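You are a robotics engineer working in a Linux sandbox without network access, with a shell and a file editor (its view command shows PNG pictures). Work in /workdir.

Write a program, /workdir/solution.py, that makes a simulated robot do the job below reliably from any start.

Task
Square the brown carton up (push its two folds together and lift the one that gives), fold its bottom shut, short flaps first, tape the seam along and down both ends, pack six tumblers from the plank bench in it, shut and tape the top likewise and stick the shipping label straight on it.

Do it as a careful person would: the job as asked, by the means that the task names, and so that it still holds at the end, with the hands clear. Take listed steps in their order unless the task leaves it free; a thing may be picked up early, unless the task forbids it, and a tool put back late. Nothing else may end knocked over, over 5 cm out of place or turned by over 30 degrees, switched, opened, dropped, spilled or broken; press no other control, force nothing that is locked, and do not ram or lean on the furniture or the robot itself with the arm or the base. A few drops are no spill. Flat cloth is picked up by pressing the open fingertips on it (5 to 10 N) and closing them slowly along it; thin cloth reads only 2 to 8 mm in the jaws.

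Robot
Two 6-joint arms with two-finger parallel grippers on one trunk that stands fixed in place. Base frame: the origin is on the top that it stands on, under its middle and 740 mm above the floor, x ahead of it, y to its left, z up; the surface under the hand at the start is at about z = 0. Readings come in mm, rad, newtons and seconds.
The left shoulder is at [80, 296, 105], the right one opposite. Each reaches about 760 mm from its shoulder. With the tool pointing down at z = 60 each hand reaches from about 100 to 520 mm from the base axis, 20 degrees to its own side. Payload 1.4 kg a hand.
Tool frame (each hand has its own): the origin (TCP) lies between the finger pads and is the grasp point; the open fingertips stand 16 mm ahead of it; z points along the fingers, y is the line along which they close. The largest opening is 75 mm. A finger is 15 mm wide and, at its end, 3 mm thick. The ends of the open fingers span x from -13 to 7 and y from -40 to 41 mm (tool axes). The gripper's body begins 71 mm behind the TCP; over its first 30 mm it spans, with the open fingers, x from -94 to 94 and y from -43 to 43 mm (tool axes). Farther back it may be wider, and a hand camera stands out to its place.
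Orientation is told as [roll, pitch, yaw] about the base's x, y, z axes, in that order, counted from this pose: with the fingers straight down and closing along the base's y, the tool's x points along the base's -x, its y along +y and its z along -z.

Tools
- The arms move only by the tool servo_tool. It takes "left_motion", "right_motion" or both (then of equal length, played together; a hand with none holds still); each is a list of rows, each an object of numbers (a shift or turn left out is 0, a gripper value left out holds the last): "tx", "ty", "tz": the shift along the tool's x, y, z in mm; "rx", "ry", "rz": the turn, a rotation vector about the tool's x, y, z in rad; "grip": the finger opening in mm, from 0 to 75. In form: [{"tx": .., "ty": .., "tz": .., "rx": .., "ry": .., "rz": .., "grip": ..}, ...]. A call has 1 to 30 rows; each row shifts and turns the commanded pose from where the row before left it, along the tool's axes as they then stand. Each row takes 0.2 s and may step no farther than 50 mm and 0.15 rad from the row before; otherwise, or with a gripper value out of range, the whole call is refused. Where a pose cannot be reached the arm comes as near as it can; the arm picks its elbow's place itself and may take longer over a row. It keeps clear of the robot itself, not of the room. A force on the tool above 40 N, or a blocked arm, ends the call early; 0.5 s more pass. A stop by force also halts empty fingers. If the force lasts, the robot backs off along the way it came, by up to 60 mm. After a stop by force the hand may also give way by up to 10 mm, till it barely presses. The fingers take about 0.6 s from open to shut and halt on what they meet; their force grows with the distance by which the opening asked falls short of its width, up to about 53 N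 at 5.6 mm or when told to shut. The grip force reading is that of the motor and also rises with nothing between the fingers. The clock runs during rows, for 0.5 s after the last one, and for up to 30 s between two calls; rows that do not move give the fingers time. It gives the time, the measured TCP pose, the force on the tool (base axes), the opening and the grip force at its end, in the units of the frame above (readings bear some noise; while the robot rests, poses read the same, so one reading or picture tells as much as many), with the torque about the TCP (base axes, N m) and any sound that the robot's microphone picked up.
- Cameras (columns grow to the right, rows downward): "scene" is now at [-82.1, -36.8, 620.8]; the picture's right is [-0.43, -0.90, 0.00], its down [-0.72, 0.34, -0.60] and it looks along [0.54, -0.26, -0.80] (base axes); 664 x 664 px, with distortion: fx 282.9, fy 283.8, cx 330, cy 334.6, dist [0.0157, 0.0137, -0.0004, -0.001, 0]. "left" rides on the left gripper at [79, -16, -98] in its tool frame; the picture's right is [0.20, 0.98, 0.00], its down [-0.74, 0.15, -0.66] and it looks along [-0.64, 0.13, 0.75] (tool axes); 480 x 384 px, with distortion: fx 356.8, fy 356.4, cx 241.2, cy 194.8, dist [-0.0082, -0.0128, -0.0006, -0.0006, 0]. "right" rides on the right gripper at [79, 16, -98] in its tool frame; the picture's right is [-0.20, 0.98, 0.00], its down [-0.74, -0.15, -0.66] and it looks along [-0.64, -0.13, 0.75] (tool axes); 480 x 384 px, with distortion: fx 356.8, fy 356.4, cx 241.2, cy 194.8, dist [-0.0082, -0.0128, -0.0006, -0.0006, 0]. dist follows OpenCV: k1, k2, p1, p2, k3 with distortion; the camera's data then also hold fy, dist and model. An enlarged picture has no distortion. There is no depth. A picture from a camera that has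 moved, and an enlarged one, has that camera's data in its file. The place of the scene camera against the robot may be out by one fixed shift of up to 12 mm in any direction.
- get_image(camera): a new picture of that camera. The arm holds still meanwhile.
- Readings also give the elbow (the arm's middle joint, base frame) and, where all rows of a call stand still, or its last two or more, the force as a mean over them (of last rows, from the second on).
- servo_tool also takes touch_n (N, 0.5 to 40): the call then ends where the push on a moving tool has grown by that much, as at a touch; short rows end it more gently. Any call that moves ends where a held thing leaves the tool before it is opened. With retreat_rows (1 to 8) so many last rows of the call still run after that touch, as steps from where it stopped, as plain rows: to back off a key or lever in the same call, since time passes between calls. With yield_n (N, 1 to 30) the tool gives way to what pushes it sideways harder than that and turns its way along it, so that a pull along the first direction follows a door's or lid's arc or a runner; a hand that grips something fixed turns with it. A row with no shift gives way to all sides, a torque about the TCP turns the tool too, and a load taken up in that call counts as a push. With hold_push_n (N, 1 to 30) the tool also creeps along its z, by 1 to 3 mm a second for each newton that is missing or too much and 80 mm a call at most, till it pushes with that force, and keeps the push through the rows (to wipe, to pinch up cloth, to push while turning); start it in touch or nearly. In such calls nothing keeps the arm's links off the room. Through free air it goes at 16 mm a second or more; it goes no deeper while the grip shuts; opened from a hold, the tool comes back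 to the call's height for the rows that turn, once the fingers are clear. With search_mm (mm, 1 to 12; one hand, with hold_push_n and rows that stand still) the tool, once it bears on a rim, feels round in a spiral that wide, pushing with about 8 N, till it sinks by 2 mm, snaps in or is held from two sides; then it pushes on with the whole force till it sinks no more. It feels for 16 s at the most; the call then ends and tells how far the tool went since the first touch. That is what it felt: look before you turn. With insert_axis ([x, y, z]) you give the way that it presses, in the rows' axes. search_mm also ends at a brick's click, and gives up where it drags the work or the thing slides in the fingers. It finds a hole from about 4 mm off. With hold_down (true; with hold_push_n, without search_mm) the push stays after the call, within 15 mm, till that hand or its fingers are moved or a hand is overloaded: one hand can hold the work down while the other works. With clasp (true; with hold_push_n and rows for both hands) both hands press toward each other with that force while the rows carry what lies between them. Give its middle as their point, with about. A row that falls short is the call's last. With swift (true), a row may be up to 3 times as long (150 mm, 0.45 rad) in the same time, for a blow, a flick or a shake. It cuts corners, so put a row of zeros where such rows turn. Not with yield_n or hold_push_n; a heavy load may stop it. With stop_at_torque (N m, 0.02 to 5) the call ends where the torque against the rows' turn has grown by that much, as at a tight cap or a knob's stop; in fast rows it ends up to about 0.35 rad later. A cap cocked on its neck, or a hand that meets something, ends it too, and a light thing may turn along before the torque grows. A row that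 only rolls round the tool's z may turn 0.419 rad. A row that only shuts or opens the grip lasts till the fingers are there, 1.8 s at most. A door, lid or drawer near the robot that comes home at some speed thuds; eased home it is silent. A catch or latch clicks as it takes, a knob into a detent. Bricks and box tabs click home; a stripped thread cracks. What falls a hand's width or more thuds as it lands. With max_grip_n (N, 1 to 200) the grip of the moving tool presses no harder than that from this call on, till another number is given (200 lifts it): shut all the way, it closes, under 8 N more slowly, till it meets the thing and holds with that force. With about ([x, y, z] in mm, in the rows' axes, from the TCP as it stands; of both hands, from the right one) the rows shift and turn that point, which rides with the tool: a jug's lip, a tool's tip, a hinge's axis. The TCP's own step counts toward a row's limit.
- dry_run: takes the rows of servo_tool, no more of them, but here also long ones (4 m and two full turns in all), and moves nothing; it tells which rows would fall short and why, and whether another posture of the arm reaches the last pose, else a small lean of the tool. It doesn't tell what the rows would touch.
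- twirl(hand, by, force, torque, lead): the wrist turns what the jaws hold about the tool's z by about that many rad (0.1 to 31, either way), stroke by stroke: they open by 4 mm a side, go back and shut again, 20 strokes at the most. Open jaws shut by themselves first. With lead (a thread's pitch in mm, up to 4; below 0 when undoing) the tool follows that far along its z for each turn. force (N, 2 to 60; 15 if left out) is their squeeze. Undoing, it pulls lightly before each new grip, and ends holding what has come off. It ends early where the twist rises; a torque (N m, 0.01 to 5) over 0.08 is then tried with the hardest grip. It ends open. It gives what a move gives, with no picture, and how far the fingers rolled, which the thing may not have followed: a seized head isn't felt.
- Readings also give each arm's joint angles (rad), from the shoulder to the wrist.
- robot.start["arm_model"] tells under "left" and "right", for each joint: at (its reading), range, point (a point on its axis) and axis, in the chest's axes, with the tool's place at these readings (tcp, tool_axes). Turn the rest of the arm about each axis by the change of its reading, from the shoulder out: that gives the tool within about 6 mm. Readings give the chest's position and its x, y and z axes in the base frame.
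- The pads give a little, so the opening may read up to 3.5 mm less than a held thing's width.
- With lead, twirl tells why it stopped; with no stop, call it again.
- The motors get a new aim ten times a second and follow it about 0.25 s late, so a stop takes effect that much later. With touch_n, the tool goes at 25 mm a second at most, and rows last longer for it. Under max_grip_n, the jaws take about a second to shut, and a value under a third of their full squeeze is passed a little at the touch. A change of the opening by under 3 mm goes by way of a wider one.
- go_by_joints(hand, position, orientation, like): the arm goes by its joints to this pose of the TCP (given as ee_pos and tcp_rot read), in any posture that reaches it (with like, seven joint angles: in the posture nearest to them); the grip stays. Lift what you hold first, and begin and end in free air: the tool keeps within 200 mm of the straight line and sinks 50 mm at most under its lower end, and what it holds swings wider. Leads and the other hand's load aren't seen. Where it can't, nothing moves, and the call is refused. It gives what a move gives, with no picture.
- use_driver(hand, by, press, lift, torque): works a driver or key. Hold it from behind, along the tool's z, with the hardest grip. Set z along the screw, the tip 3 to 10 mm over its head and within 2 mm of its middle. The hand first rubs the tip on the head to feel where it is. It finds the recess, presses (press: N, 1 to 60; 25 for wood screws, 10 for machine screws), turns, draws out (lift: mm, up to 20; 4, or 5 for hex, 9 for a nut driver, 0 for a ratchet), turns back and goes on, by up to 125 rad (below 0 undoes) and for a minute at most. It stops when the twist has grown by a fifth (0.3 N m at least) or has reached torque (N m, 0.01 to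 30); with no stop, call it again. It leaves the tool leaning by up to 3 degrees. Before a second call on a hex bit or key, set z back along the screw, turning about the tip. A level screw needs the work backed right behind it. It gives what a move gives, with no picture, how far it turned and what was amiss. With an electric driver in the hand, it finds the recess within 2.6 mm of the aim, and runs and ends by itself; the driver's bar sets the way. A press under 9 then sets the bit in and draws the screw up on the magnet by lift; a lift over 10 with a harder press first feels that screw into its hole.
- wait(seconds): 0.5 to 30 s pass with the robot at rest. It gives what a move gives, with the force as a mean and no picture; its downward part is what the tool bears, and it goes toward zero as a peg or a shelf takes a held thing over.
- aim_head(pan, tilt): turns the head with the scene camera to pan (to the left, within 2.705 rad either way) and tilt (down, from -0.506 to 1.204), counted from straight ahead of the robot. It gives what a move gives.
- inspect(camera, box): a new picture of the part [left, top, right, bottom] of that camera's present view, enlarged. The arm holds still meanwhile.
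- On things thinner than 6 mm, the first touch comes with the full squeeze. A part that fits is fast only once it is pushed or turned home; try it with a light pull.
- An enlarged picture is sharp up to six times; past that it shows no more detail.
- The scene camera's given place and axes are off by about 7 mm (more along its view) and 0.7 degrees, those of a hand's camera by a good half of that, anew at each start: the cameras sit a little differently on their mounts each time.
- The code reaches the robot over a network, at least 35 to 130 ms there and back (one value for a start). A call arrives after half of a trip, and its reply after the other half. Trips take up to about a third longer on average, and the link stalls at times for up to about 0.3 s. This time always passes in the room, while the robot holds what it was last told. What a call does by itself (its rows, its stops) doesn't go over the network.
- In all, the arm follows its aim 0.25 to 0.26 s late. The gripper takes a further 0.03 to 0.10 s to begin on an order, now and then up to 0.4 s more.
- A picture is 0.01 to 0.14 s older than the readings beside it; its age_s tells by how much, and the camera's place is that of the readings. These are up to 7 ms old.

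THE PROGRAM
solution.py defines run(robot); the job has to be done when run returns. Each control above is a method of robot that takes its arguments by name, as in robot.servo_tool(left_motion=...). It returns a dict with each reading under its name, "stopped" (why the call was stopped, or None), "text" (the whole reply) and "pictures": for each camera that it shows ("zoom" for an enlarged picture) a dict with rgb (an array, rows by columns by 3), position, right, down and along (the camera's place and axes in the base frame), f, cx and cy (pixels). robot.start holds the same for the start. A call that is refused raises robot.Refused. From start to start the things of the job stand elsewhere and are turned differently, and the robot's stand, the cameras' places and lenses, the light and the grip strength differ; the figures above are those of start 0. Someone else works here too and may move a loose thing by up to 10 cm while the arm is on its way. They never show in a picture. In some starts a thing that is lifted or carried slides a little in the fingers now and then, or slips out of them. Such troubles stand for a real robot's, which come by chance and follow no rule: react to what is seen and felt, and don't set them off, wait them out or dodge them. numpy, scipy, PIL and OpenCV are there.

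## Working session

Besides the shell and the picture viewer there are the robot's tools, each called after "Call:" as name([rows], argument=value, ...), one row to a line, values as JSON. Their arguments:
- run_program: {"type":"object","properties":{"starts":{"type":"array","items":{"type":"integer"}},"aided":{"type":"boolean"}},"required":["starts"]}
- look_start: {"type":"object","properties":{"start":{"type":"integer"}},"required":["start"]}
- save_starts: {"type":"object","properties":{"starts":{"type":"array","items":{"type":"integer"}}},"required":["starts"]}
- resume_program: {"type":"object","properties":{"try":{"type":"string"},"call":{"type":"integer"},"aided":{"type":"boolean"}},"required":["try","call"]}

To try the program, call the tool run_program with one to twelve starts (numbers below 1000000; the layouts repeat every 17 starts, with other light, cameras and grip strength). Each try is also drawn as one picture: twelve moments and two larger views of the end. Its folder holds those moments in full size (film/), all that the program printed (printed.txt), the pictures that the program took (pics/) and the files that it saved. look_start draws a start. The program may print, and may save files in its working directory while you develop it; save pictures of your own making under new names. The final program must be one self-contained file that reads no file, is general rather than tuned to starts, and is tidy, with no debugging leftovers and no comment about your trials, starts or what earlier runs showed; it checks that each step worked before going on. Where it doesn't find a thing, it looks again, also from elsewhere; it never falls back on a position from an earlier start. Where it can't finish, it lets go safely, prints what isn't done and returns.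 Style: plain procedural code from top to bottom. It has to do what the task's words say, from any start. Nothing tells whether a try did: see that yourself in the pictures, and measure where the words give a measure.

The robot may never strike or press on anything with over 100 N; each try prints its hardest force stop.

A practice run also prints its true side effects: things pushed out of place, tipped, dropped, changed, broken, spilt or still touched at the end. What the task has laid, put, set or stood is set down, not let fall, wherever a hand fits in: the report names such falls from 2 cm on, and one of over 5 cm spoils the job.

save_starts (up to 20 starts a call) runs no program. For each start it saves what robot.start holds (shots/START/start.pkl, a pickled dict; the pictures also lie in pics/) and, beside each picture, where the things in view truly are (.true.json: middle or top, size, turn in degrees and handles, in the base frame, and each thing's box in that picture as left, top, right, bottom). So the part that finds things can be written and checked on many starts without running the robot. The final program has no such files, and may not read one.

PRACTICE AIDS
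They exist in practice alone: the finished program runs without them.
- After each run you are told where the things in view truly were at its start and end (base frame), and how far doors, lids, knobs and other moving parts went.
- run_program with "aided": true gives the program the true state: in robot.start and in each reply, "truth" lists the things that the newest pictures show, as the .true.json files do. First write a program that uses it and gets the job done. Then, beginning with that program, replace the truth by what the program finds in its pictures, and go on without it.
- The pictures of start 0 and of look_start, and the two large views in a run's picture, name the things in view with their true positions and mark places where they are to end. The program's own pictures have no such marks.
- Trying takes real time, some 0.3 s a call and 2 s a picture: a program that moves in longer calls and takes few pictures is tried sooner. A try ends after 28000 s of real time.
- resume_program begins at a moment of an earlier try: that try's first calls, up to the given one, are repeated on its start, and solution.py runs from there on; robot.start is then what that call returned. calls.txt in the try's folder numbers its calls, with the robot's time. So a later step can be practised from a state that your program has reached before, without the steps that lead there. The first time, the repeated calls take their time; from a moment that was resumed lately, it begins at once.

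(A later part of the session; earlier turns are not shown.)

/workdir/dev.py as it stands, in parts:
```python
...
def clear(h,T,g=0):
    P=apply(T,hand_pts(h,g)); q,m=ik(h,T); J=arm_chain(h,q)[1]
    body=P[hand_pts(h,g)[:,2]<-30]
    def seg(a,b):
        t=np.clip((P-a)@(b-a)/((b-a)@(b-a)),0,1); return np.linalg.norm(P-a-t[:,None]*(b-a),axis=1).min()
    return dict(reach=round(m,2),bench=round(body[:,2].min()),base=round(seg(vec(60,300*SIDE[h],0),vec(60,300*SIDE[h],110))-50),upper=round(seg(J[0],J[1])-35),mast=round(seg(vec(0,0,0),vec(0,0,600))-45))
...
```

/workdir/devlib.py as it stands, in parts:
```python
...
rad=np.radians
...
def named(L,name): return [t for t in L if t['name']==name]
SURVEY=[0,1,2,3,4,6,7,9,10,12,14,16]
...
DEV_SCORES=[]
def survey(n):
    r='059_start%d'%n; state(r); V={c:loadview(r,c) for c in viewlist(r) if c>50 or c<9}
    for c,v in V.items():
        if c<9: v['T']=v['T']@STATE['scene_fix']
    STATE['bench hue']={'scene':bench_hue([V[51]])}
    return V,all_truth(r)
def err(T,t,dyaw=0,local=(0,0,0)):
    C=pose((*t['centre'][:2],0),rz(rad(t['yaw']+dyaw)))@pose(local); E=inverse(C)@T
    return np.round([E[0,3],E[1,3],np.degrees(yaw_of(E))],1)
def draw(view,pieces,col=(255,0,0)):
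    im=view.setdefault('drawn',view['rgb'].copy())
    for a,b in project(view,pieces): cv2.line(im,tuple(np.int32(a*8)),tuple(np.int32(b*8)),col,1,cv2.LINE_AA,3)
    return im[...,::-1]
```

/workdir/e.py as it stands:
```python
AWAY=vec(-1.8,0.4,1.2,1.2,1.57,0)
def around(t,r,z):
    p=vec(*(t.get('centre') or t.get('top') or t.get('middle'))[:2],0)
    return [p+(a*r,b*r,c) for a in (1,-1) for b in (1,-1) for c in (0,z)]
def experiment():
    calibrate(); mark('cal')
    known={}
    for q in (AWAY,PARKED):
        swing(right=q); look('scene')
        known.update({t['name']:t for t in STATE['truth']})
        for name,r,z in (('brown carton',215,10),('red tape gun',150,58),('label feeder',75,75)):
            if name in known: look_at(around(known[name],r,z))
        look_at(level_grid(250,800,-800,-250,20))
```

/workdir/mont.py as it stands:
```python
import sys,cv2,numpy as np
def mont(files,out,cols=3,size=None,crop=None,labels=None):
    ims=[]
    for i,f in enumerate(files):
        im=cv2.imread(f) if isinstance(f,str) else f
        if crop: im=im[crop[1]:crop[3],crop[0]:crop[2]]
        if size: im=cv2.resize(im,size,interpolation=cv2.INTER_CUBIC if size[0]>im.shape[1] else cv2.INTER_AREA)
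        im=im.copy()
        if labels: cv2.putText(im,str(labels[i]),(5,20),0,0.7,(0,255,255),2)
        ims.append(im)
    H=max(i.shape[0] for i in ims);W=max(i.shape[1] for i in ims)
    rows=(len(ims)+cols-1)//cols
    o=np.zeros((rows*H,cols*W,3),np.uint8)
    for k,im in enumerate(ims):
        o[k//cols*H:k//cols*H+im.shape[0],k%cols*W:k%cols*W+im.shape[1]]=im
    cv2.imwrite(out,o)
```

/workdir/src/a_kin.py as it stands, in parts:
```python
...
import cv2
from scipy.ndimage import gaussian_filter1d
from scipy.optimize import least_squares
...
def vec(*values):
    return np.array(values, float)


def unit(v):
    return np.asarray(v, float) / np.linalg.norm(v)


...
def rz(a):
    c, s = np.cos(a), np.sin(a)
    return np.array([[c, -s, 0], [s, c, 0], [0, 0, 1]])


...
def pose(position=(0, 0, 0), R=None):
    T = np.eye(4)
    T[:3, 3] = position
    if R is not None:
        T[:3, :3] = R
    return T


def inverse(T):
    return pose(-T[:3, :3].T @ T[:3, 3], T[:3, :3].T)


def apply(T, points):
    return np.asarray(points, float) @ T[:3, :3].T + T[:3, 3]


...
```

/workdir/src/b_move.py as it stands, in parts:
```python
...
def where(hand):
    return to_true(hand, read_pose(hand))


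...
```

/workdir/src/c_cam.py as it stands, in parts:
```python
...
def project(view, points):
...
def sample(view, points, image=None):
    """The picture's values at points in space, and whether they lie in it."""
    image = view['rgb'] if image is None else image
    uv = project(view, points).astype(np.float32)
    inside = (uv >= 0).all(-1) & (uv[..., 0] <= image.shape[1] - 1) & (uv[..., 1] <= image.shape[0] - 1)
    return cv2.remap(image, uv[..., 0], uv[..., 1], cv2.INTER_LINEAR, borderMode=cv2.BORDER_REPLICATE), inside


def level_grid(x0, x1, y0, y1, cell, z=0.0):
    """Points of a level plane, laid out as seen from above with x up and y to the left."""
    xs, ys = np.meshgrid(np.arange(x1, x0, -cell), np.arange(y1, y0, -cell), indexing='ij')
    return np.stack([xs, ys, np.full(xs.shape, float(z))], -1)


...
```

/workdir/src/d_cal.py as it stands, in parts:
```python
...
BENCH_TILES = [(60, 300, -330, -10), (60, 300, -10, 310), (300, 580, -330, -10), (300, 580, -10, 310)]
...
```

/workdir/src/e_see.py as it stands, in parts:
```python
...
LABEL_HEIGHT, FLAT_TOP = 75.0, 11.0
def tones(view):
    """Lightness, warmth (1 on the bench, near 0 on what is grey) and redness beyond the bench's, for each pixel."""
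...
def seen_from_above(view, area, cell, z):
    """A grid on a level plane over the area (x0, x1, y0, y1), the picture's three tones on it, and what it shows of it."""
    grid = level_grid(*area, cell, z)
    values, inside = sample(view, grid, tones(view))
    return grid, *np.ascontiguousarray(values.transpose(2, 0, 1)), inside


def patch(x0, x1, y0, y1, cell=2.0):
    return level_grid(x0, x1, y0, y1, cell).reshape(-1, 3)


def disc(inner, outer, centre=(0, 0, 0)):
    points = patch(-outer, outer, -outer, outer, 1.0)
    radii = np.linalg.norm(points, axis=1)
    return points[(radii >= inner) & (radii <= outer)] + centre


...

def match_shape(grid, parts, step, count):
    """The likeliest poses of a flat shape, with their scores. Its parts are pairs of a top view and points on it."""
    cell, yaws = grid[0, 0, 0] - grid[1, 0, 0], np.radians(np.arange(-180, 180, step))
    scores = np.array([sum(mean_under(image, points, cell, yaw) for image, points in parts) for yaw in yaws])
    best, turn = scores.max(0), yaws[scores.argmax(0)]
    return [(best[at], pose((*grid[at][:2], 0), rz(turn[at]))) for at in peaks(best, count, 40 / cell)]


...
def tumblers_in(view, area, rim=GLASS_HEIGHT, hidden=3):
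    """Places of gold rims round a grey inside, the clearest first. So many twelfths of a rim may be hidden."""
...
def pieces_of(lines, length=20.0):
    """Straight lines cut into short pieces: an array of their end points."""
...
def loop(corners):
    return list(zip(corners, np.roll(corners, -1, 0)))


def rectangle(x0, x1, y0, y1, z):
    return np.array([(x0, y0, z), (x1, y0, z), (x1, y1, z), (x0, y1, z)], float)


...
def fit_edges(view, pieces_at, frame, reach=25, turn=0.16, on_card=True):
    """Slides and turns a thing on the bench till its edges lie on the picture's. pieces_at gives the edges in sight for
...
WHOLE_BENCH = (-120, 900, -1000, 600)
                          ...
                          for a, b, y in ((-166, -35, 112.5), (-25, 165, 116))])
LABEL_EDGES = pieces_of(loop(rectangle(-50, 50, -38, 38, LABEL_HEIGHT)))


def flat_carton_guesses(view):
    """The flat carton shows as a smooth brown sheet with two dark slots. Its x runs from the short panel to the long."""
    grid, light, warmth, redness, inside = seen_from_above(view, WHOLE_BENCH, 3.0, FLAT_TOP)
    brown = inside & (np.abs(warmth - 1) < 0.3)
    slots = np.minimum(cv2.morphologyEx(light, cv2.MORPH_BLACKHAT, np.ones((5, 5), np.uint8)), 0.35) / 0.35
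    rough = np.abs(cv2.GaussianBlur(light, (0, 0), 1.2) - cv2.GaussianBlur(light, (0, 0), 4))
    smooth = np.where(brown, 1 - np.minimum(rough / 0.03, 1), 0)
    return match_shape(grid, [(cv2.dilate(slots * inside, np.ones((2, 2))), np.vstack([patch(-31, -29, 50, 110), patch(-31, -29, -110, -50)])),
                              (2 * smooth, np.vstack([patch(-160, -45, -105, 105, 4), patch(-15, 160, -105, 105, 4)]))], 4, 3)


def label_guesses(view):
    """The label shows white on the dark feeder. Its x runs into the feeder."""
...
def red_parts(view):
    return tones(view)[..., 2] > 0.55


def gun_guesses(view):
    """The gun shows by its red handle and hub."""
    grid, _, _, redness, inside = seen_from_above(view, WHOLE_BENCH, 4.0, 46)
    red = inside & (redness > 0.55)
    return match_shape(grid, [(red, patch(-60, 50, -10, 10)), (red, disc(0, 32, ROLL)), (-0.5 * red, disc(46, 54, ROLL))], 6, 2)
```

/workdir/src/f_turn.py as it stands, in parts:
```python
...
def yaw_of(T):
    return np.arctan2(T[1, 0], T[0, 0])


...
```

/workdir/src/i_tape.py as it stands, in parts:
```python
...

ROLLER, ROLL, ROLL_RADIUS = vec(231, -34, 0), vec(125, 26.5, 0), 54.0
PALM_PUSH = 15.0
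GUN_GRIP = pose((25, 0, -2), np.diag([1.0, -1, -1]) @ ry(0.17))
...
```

View /workdir/v/a.png

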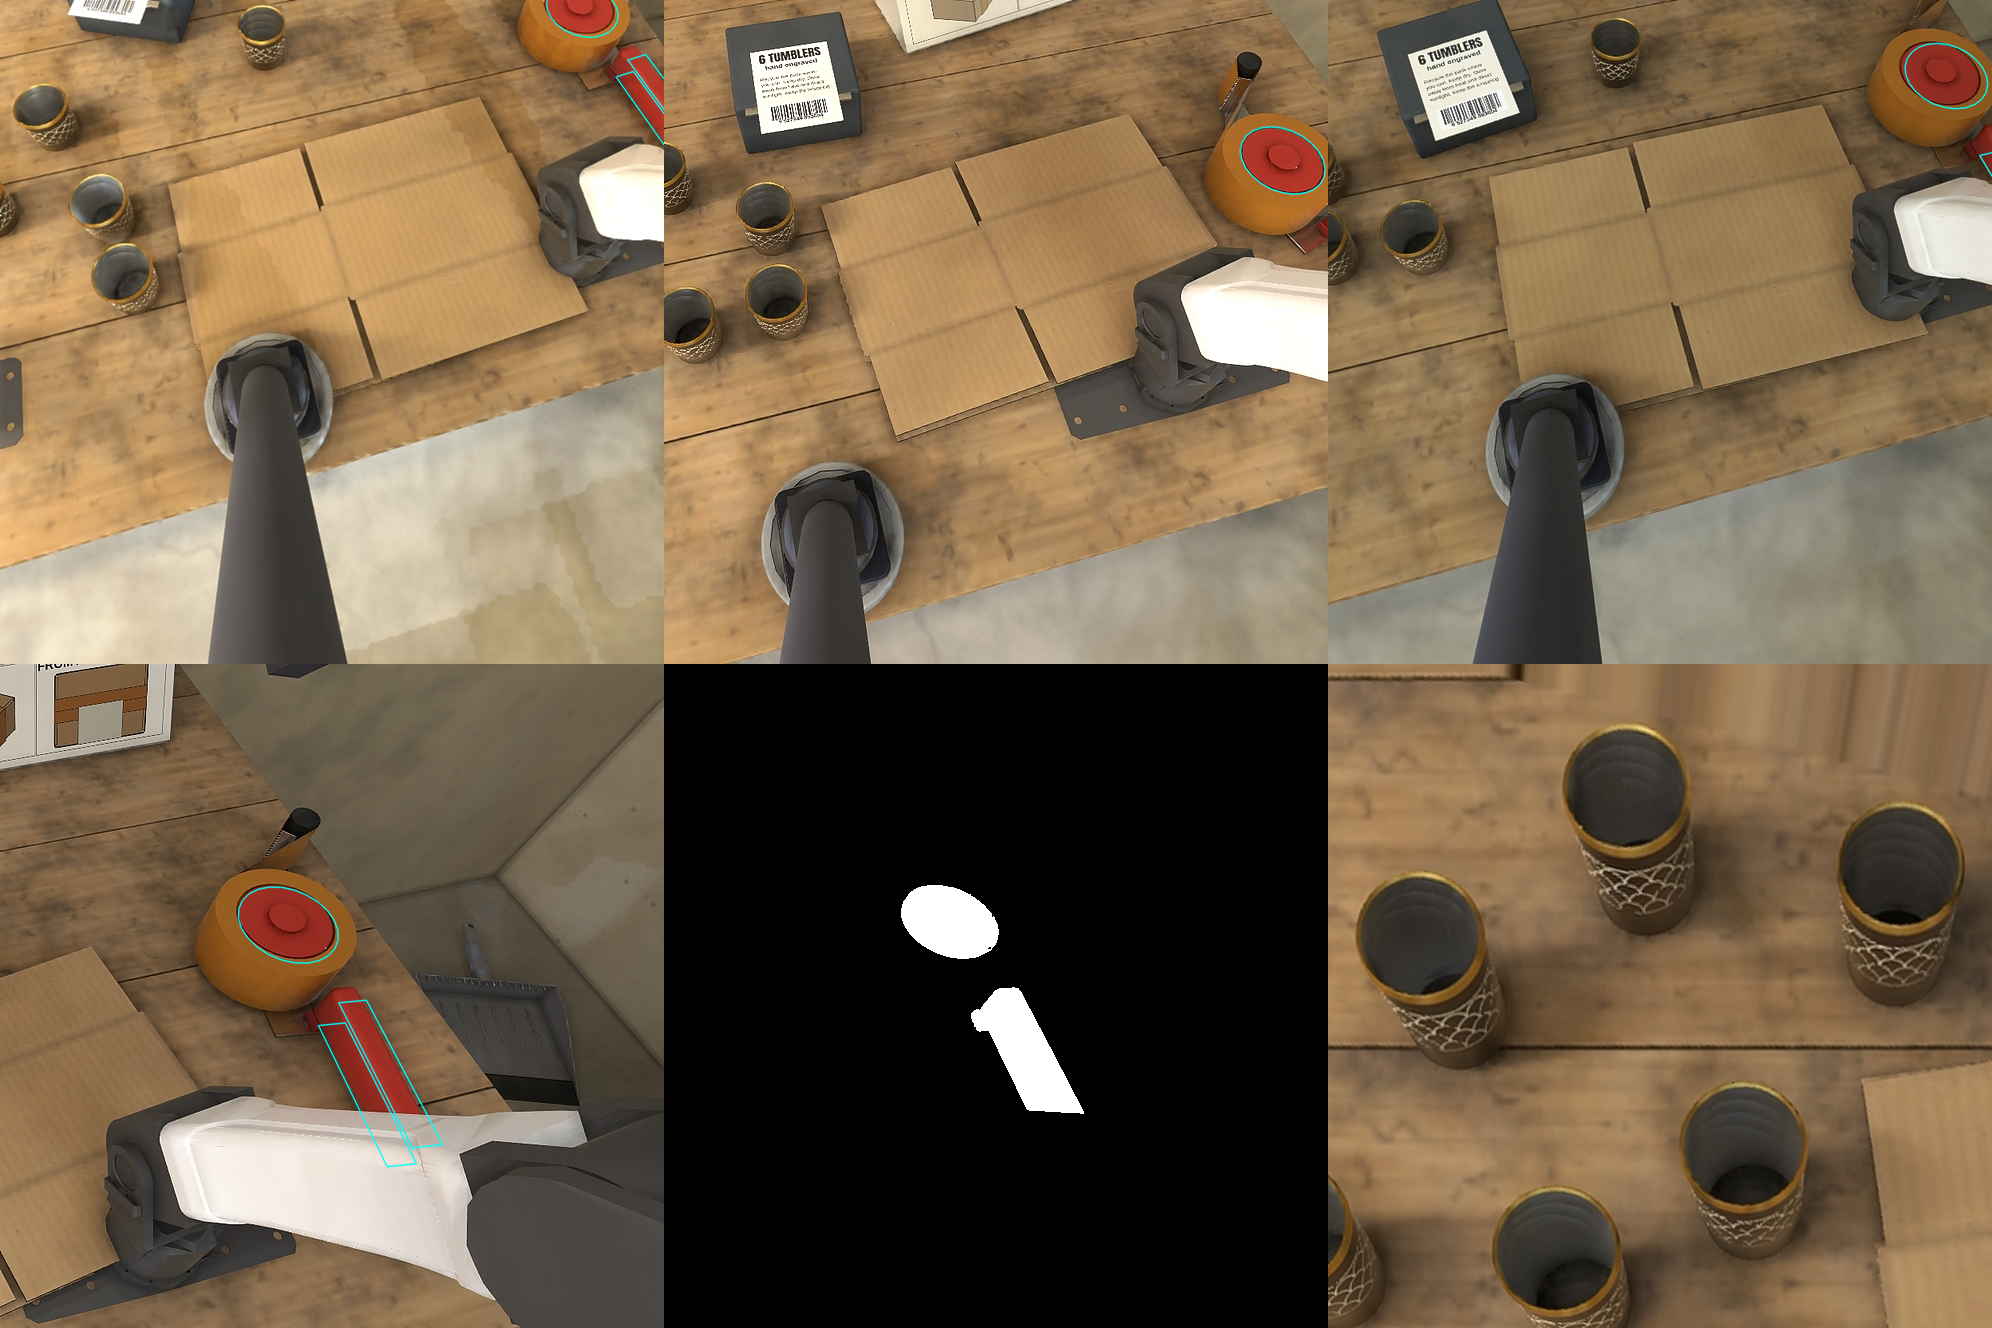

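```bash
cd /workdir; python3 - <<'E'
s=open('src/e_see.py').read()
s=s.replace('''LABEL_EDGES = pieces_of(loop(rectangle(-50, 50, -38, 38, LABEL_HEIGHT)))
''','''ROLLER, ROLL, ROLL_RADIUS, HANDLE_HEIGHT = vec(231, -34, 0), vec(125, 26.5, 0), 54.0, 29.0
LEAFLET_FACE = np.array([(0, 210, 3), (0, -210, 3), (72, -210, 265), (72, 210, 265)], float)
''')
s+='''

def fit_label(view, frame):
    """The white rectangle that lies in the frame's plane, near its origin: its pose and its size."""
    grid = level_grid(-85, 85, -75, 75, 0.5)
    values, inside = sample(view, apply(frame, grid), tones(view))
    light, grey = values[..., 0], inside & (values[..., 1] < 0.65)
    middle = grey & (np.abs(grid[..., :2]) < 30).all(-1)
    if middle.sum() < 4000:
        return frame, np.zeros(2)
    white = (grey & (light > np.quantile(light[middle], 0.8) - 0.35)).astype(np.uint8)
    white = cv2.morphologyEx(cv2.morphologyEx(white, cv2.MORPH_CLOSE, np.ones((13, 13))), cv2.MORPH_OPEN, np.ones((25, 25)))
    shapes = cv2.findContours(white, cv2.RETR_EXTERNAL, cv2.CHAIN_APPROX_NONE)[0]
    if not shapes:
        return frame, np.zeros(2)
    columns, rows = max(shapes, key=cv2.contourArea)[:, 0].T
    rim = grid[rows, columns]

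    def misfit(x):
        return (np.abs((rim - (*x[:2], 0)) @ rz(x[2] / 50))[:, :2] - x[3:]).max(1)

    x = min((least_squares(misfit, np.r_[rim.mean(0)[:2], turn, 50, 38], loss='cauchy', f_scale=0.7) for turn in (-15, 0, 15)),
            key=lambda result: result.cost).x
    return frame @ pose((*x[:2], 0), rz(x[2] / 50)), 2 * x[3:]


def ring_of(radius, centre, count=24):
    return np.array([centre + radius * rz(a)[:, 0] for a in np.arange(count) * 2 * np.pi / count])


def fit_outline(view, mask, outline, spread):
    """Finds the numbers for which outline(numbers), points in space, runs along the mask's border; spread is their
    usual size. Gives them and the share of the points that fit."""
    mask = mask.astype(np.uint8)
    depth = cv2.distanceTransform(mask, cv2.DIST_L2, 5) - cv2.distanceTransform(1 - mask, cv2.DIST_L2, 5)

    def misfit(x):
        points = outline(x * spread)
        uv = project(view, points)
        values = map_coordinates(depth, uv.T[::-1], order=1, mode='nearest')
        values = values * np.linalg.norm(points - view['T'][:3, 3], axis=1) / view['K'][0, 0]
        return np.r_[np.where(((uv > 0) & (uv < mask.shape[::-1])).all(1), values, 2.5), x]

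    x = np.zeros(len(spread))
    for scale in (10, 3, 1):
        x = least_squares(misfit, x, loss='cauchy', f_scale=scale, diff_step=None, max_nfev=30).x
    return x * spread, np.mean(np.abs(misfit(x)[:-len(x)]) < 2)


def gun_outline(view, gun):
    """The rim of the red hub and the handle's two sides, as the camera sees them."""
    sight = apply(inverse(gun), view['T'][:3, 3])
    normal = unit(np.cross(X, sight))
    side = np.sign(normal) * [0, 5, 10] + 6 * normal
    return apply(gun, np.vstack([ring_of(38, ROLL + 25 * np.sign(sight[2]) * Z)]
                                + [u * X + s * side for u in range(-52, 45, 8) for s in (1, -1)]))


def fit_gun(view, gun):
    """The pose of the gun where it lies, counted from the middle of its handle, and how well it fits."""
    def moved(x):
        return gun @ pose(ROLL + (*x[:2], 0), rz(x[2])) @ pose(-ROLL)

    x, share = fit_outline(view, red_parts(view), lambda x: gun_outline(view, moved(x)), vec(30, 30, 0.3))
    return moved(x), share


def leaflet_guess(view):
    """The leaflet shows as a leaning white board full of print. The pose is that of its lower edge, x to its back."""
    light, warmth, _ = tones(view).transpose(2, 0, 1)
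    ink = np.minimum(cv2.morphologyEx(light, cv2.MORPH_BLACKHAT, np.ones((7, 7), np.uint8)), 0.3) / 0.3
    printed = cv2.GaussianBlur(ink * cv2.dilate((warmth < 0.55).astype(np.uint8), np.ones((5, 5))), (0, 0), 2)
    shares = np.array(list(itertools.product(np.linspace(-0.1, 1.1, 13), np.linspace(-0.15, 1.15, 9))))
    points = LEAFLET_FACE[0] + shares @ (LEAFLET_FACE[[1, 3]] - LEAFLET_FACE[0])
    within = ((shares > -0.01) & (shares < 1.01)).all(1)
    places, best = level_grid(300, 1000, -800, 500, 16).reshape(-1, 1, 3), (-1, None)
    for yaw in np.radians(np.arange(-60, 90, 7.5)):
        values, inside = sample(view, places + points @ rz(yaw).T, printed)
        scores = (values * inside) @ np.where(within, 1 / within.sum(), -1 / (~within).sum())
        best = max(best, (scores.max(), pose(places[scores.argmax(), 0], rz(yaw))), key=lambda option: option[0])
    return best


def fit_leaflet(view, frame):
    return fit_edges(view, lambda T: apply(T, pieces_of(loop(LEAFLET_FACE), 40)), frame, 30, 0.16, False)


def find_wall(view):
    """The foot of the wall behind the bench: the line with wood before it and none beyond. Its x points into the wall."""
    wood = (np.abs(tones(view)[..., 1] - 1) < 0.2).astype(np.float32)
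    best = (-1, None)
    for yaw in np.radians(np.arange(-20, 75, 1.5)):
        grid = level_grid(300, 1000, -250, 450, 5)
        values, inside = sample(view, grid @ rz(yaw).T, wood)
        share = (values * inside).sum(1) / (inside.sum(1) + 10)
        step = np.convolve(share, np.r_[np.ones(4), -np.ones(4)] / 4, 'valid')
        best = max(best, (step.max(), pose(rz(yaw) @ X * grid[step.argmax() + 4, 0, 0], rz(yaw))), key=lambda option: option[0])
    return best
'''
s=s.replace("pose((*grid[at][:2], 0), rz(turn[at]))","pose(grid[at], rz(turn[at]))")
s=s.replace("seen_from_above(view, WHOLE_BENCH, 4.0, 46)","seen_from_above(view, WHOLE_BENCH, 4.0, HANDLE_HEIGHT + 10)")
s=s.replace('''    return match_shape(grid, [(red, patch(-60, 50, -10, 10)), (red, disc(0, 32, ROLL)), (-0.5 * red, disc(46, 54, ROLL))], 6, 2)''','''    hub = sample(view, grid + 15 * Z, tones(view))[0][..., 2] > 0.55
    return match_shape(grid - 10 * Z, [(red, patch(-60, 50, -12, 12)), (hub & inside, disc(0, 36, ROLL))], 6, 2)''')
s=s.replace("grid, _, _, redness, inside = seen_from_above(view, WHOLE_BENCH, 4.0, HANDLE_HEIGHT + 10)","grid, _, _, redness, inside = seen_from_above(view, WHOLE_BENCH, 4.0, HANDLE_HEIGHT)").replace("grid + 15 * Z","grid + 25 * Z").replace("match_shape(grid - 10 * Z,","match_shape(grid,")
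s=s.replace("return match_shape(grid, [(cv2.dilate(slots","return match_shape(grid * [1, 1, 0], [(cv2.dilate(slots")
open('src/e_see.py','w').write(s)
s=open('src/i_tape.py').read()
s=s.replace("ROLLER, ROLL, ROLL_RADIUS = vec(231, -34, 0), vec(125, 26.5, 0), 54.0\n","")
open('src/i_tape.py','w').write(s)
E
sed -i 's/^from scipy.ndimage import gaussian_filter1d/from scipy.ndimage import gaussian_filter1d, map_coordinates/' src/a_kin.py
cat > t.py <<'E'
from devlib import *
import time
out={}; ims=[]
for n in SURVEY:
    V,L=survey(n); t0=time.time(); o=V[51]; fa=n in (1,2,9,10)
    g=label_guesses(o); c=named(L,'shipping label')[0]
    lab,s=fit_label(V[54 if fa else 52] if n not in (0,3,6) else V[53],g[0][1])
    print(n,'label',err(lab,c,90),s.round(),end=' | ')
    g=max((x for v in (o,V[min(V)]) for x in gun_guesses(v)),key=lambda x:x[0])
    gun,s=max((fit_gun(V[c],g[1]) for c in V if c>50),key=lambda x:x[1])
    t=named(L,'red tape gun')
    print('gun',gun[:2,3].round(),round(np.degrees(yaw_of(gun))),round(s,2),err(gun,t[0]|{'centre':t[0]['handles'][0]}) if t else round(np.hypot(*(gun[:2,3]-[60,-300]))),end=' | ')
    s,lf=leaflet_guess(o); lf,s2=fit_leaflet(o,lf); t=named(L,'carton leaflet')
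    print('leaf',round(s,2),round(s2,2),err(lf,t[0],90) if t else (lf[:2,3].round(),round(np.degrees(yaw_of(lf)))),end=' | ')
    s,w=find_wall(o); print('wall',round(s,2),round(np.linalg.norm(w[:2,3])),round(np.degrees(yaw_of(w))),round(time.time()-t0,1))
    draw(o,apply(lf,pieces_of(loop(LEAFLET_FACE)))); ims.append(draw(o,apply(w,pieces_of([((0,-600,0),(0,500,0))])),(0,0,255))[60:400,100:560])
    found=[]; DEV_SCORES.clear()
    for c,area in zip([c for c in V if c<9][1:],BENCH_TILES): found+=tumblers_in(V[c],area)
    T=np.array([t['centre'][:2] for t in named(L,'tumbler')]); D=cdist(found,T)
    print('    tumblers',D.min(0).round(),'false',(D.min(1)>15).sum(),np.round(DEV_SCORES,1))
    c=named(L,'brown carton')[0]
    out[n]=dict(label=lab,gun=gun,leaflet=lf,wall=w,tumblers=T,flat=pose((*c['centre'][:2],0),rz(rad(c['yaw'])))@pose((70,0,0)))
pickle.dump(out,open('layouts.pkl','wb'))
cv2.imwrite('v/a.png',np.vstack([np.hstack(ims[i:i+4]) for i in (0,4,8)]))
E
python3 t.py | sed 's/array//g'
```

```text
0 label [-10.3   1.1   0. ] [75. 75.] | gun [ 588. -711.] 44 0.8 669 | leaf 0.16 0.41 (([ 778., -292.]), 65) | wall 0.88 540 44 4.9
    tumblers [1. 2. 2. 3. 3. 2.] false 0 [1.  1.  1.  0.8 1.  0.9 0.9 0.3]
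1 label [-8.1 -1.4 -4. ] [0. 0.] | gun [ 171. -446.] 6 0.86 [4.8 0.3 0.6] | leaf 0.12 0.17 [164.  -16.8   7.7] | wall 0.58 740 1 6.0
    tumblers [2. 3. 3. 2. 3. 2.] false 0 [1.  1.  1.  0.9 0.9 0.9 1.  1. ]
2 label [-0.1  3.  -2. ] [0. 0.] | gun [  87. -527.] 15 0.74 [ 0.5  0.3 -0.2] | leaf 0.12 0.41 (([ 576., -379.]), 9) | wall 0.77 740 0 5.7
    tumblers [3. 3. 4. 4. 4. 4.] false 0 [0.6 0.4 0.9 0.9 0.9 0.9 0.9 0.9 0.9]
3 label [-0.3  0.1  0.1] [100.  76.] | gun [ 490. -679.] 45 0.78 574 | leaf 0.12 0.24 (([ 627., -171.]), 31) | wall 0.85 540 44 5.5
    tumblers [1. 1. 1. 2. 2. 1.] false 0 [1.  0.9 0.9 0.9 0.9 0.9 0.9 0.4]
4 label [-2.6  2.2 -0.4] [100.  76.] | gun [ 556. -752.] 45 0.82 672 | leaf 0.16 0.27 (([ 860., -448.]), 80) | wall 0.88 540 44 5.2
    tumblers [3. 4. 3. 4. 2. 3.] false 0 [1.  1.  0.9 0.9 0.9 0.9 0.8]
6 label [-12.6  -6.3  -0.3] [79. 64.] | gun [ 563. -605.] 40 0.74 588 | leaf 0.12 0.27 (([ 430., -171.]), 50) | wall 0.87 540 44 5.1
    tumblers [  2. 163.   1.   2.   1.   2.] false 0 [0.9 0.9 0.9 0.7 1.  0.6 1. ]
7 label [-10.7   0.8  -0.5] [84. 76.] | gun [ 628. -822.] 46 0.86 771 | leaf 0.14 0.38 (([ 785., -404.]), 45) | wall 0.84 540 44 4.5
    tumblers [152.   2.   3.   3.   2.   2.] false 0 [1.  0.9 0.9 1.  0.9 0.9 0.9]
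9 label [-0.3 -2.   3. ] [0. 0.] | gun [ 105. -445.] 1 0.54 [4.1 2.8 1.2] | leaf 0.11 0.3 [ 22.2  15.9 -14.8] | wall 0.48 745 1 5.0
    tumblers [1. 2. 1. 1. 1. 2.] false 4 [0.3 1.  1.  1.  1.  0.4 1.  0.3 1.  0.5 0.3]
10 label [-1.2  0.2  0. ] [100.  75.] | gun [ 128. -504.] -8 0.78 [4.3 0.6 0.2] | leaf 0.14 0.52 (([ 521., -328.]), 0) | wall 0.72 740 0 5.0
    tumblers [2. 1. 1. 1. 1. 1.] false 2 [1.  0.6 0.4 0.9 0.9 0.9 0.8 0.3 1.  0.3 0.9 0.5]
12 label [ 0.1  3.7 -0.2] [99. 75.] | gun [ 616. -787.] 33 0.76 739 | leaf 0.15 0.39 (([ 811., -379.]), 74) | wall 0.85 540 44 4.5
    tumblers [2. 2. 1. 3. 1. 1.] false 0 [1.  1.  0.9 1.  1.  1.  0.9 0.9]
14 label [ 1.   1.2 -0.1] [100.  76.] | gun [ 563. -750.] 45 0.8 675 | leaf 0.11 0.42 (([ 701., -316.]), 43) | wall 0.87 540 44 4.4
    tumblers [1. 2. 2. 1. 2. 1.] false 0 [1.  1.  1.  0.9 0.9 1.  0.9 0.9]
16 label [-1.2  4.1 -0.4] [100.  75.] | gun [ 553. -746.] 44 0.74 665 | leaf 0.1 0.2 (([ 659., -189.]), -65) | wall 0.81 540 44 4.5
    tumblers [3. 2. 2. 2. 3. 4.] false 0 [1. 1. 1. 1. 1. 1. 1. 1.]
```

View /workdir/v/a.png

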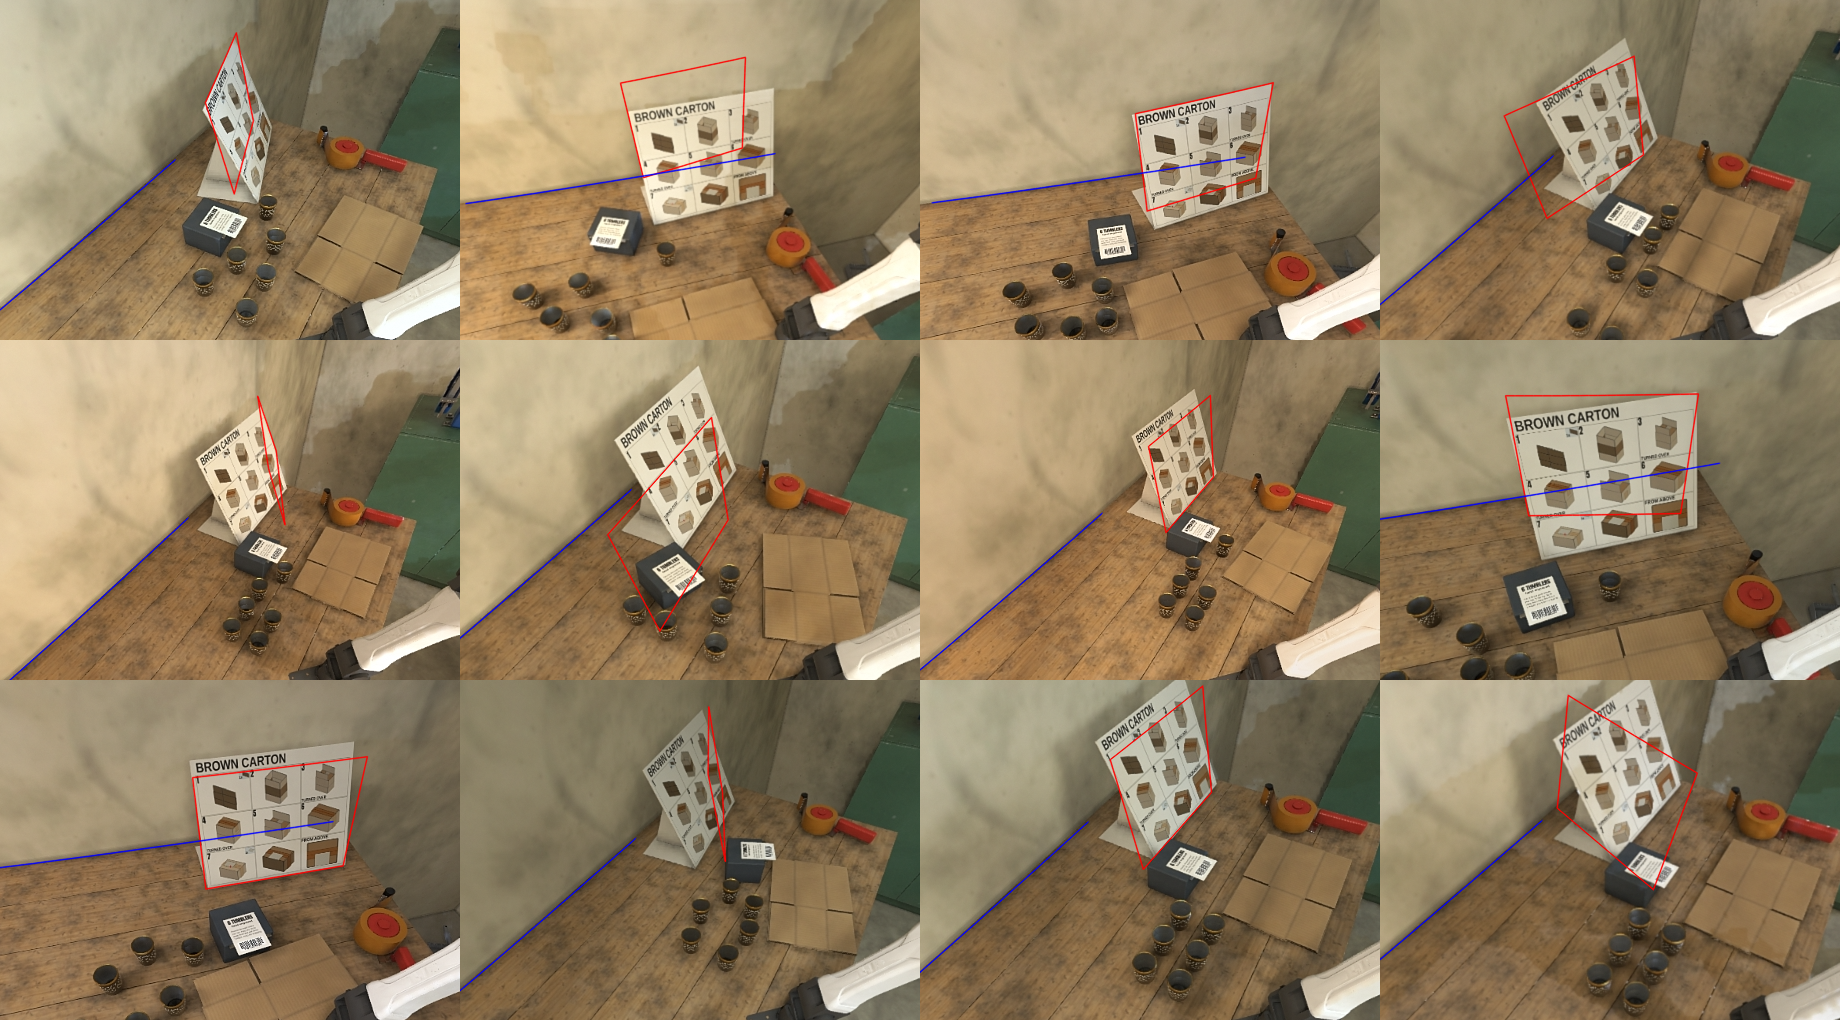

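```bash
cd /workdir && ls && wc -l src/* dev.py devlib.py e.py t.py && cat build.py && cat b && cat o
```

```text
__pycache__
b
build.py
calib0.py
calib1.py
cam.py
dev.py
devlib.py
dry.py
e.py
kin.py
layouts.pkl
mont.py
mot.py
o
pickcal.py
pics
runs
sheet.py
shots
solution.py
src
start0
t.py
t2.py
v
  127 src/a_kin.py
  209 src/b_move.py
  178 src/b_room.py
  110 src/c_cam.py
   88 src/d_cal.py
  306 src/e_see.py
  103 src/f_turn.py
   81 src/g_tumbler.py
   87 src/h_flaps.py
  102 src/i_tape.py
  150 dev.py
   74 devlib.py
   13 e.py
   24 t.py
 1652 total
import sys,glob
src=''.join(open(f).read() for f in sorted(glob.glob('/workdir/src/*.py')))
if sys.argv[1]=='final':
    src='\n'.join(l for l in src.split('\n') if '# DEV' not in l)
else:
    src=src.replace('\ndef run(robot)','\ndef final_run(robot)')+'\n'+open('/workdir/dev.py').read()+'\n'+open(sys.argv[1]).read()
compile(src,'solution.py','exec')
open('/workdir/solution.py','w').write(src)
#!/bin/bash
cd /workdir; python3 build.py e.py && python3 dry.py | sed -E 's/ +short \[[^]]*\]//g' | grep -v '^$'
#!/bin/bash
d=$(ls -d /workdir/runs/* | tail -1); echo $d; sed -E 's/ +short / ~/g; s/ (K|L|R|Kb|Fb|Lb|Rb)=(8[7-9]|90)[.0-9]*//g; s/C=\(\[[^)]*\) //; s/,None//g' $d/printed.txt | grep -v '^$' | cut -c1-${1:-330}
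```

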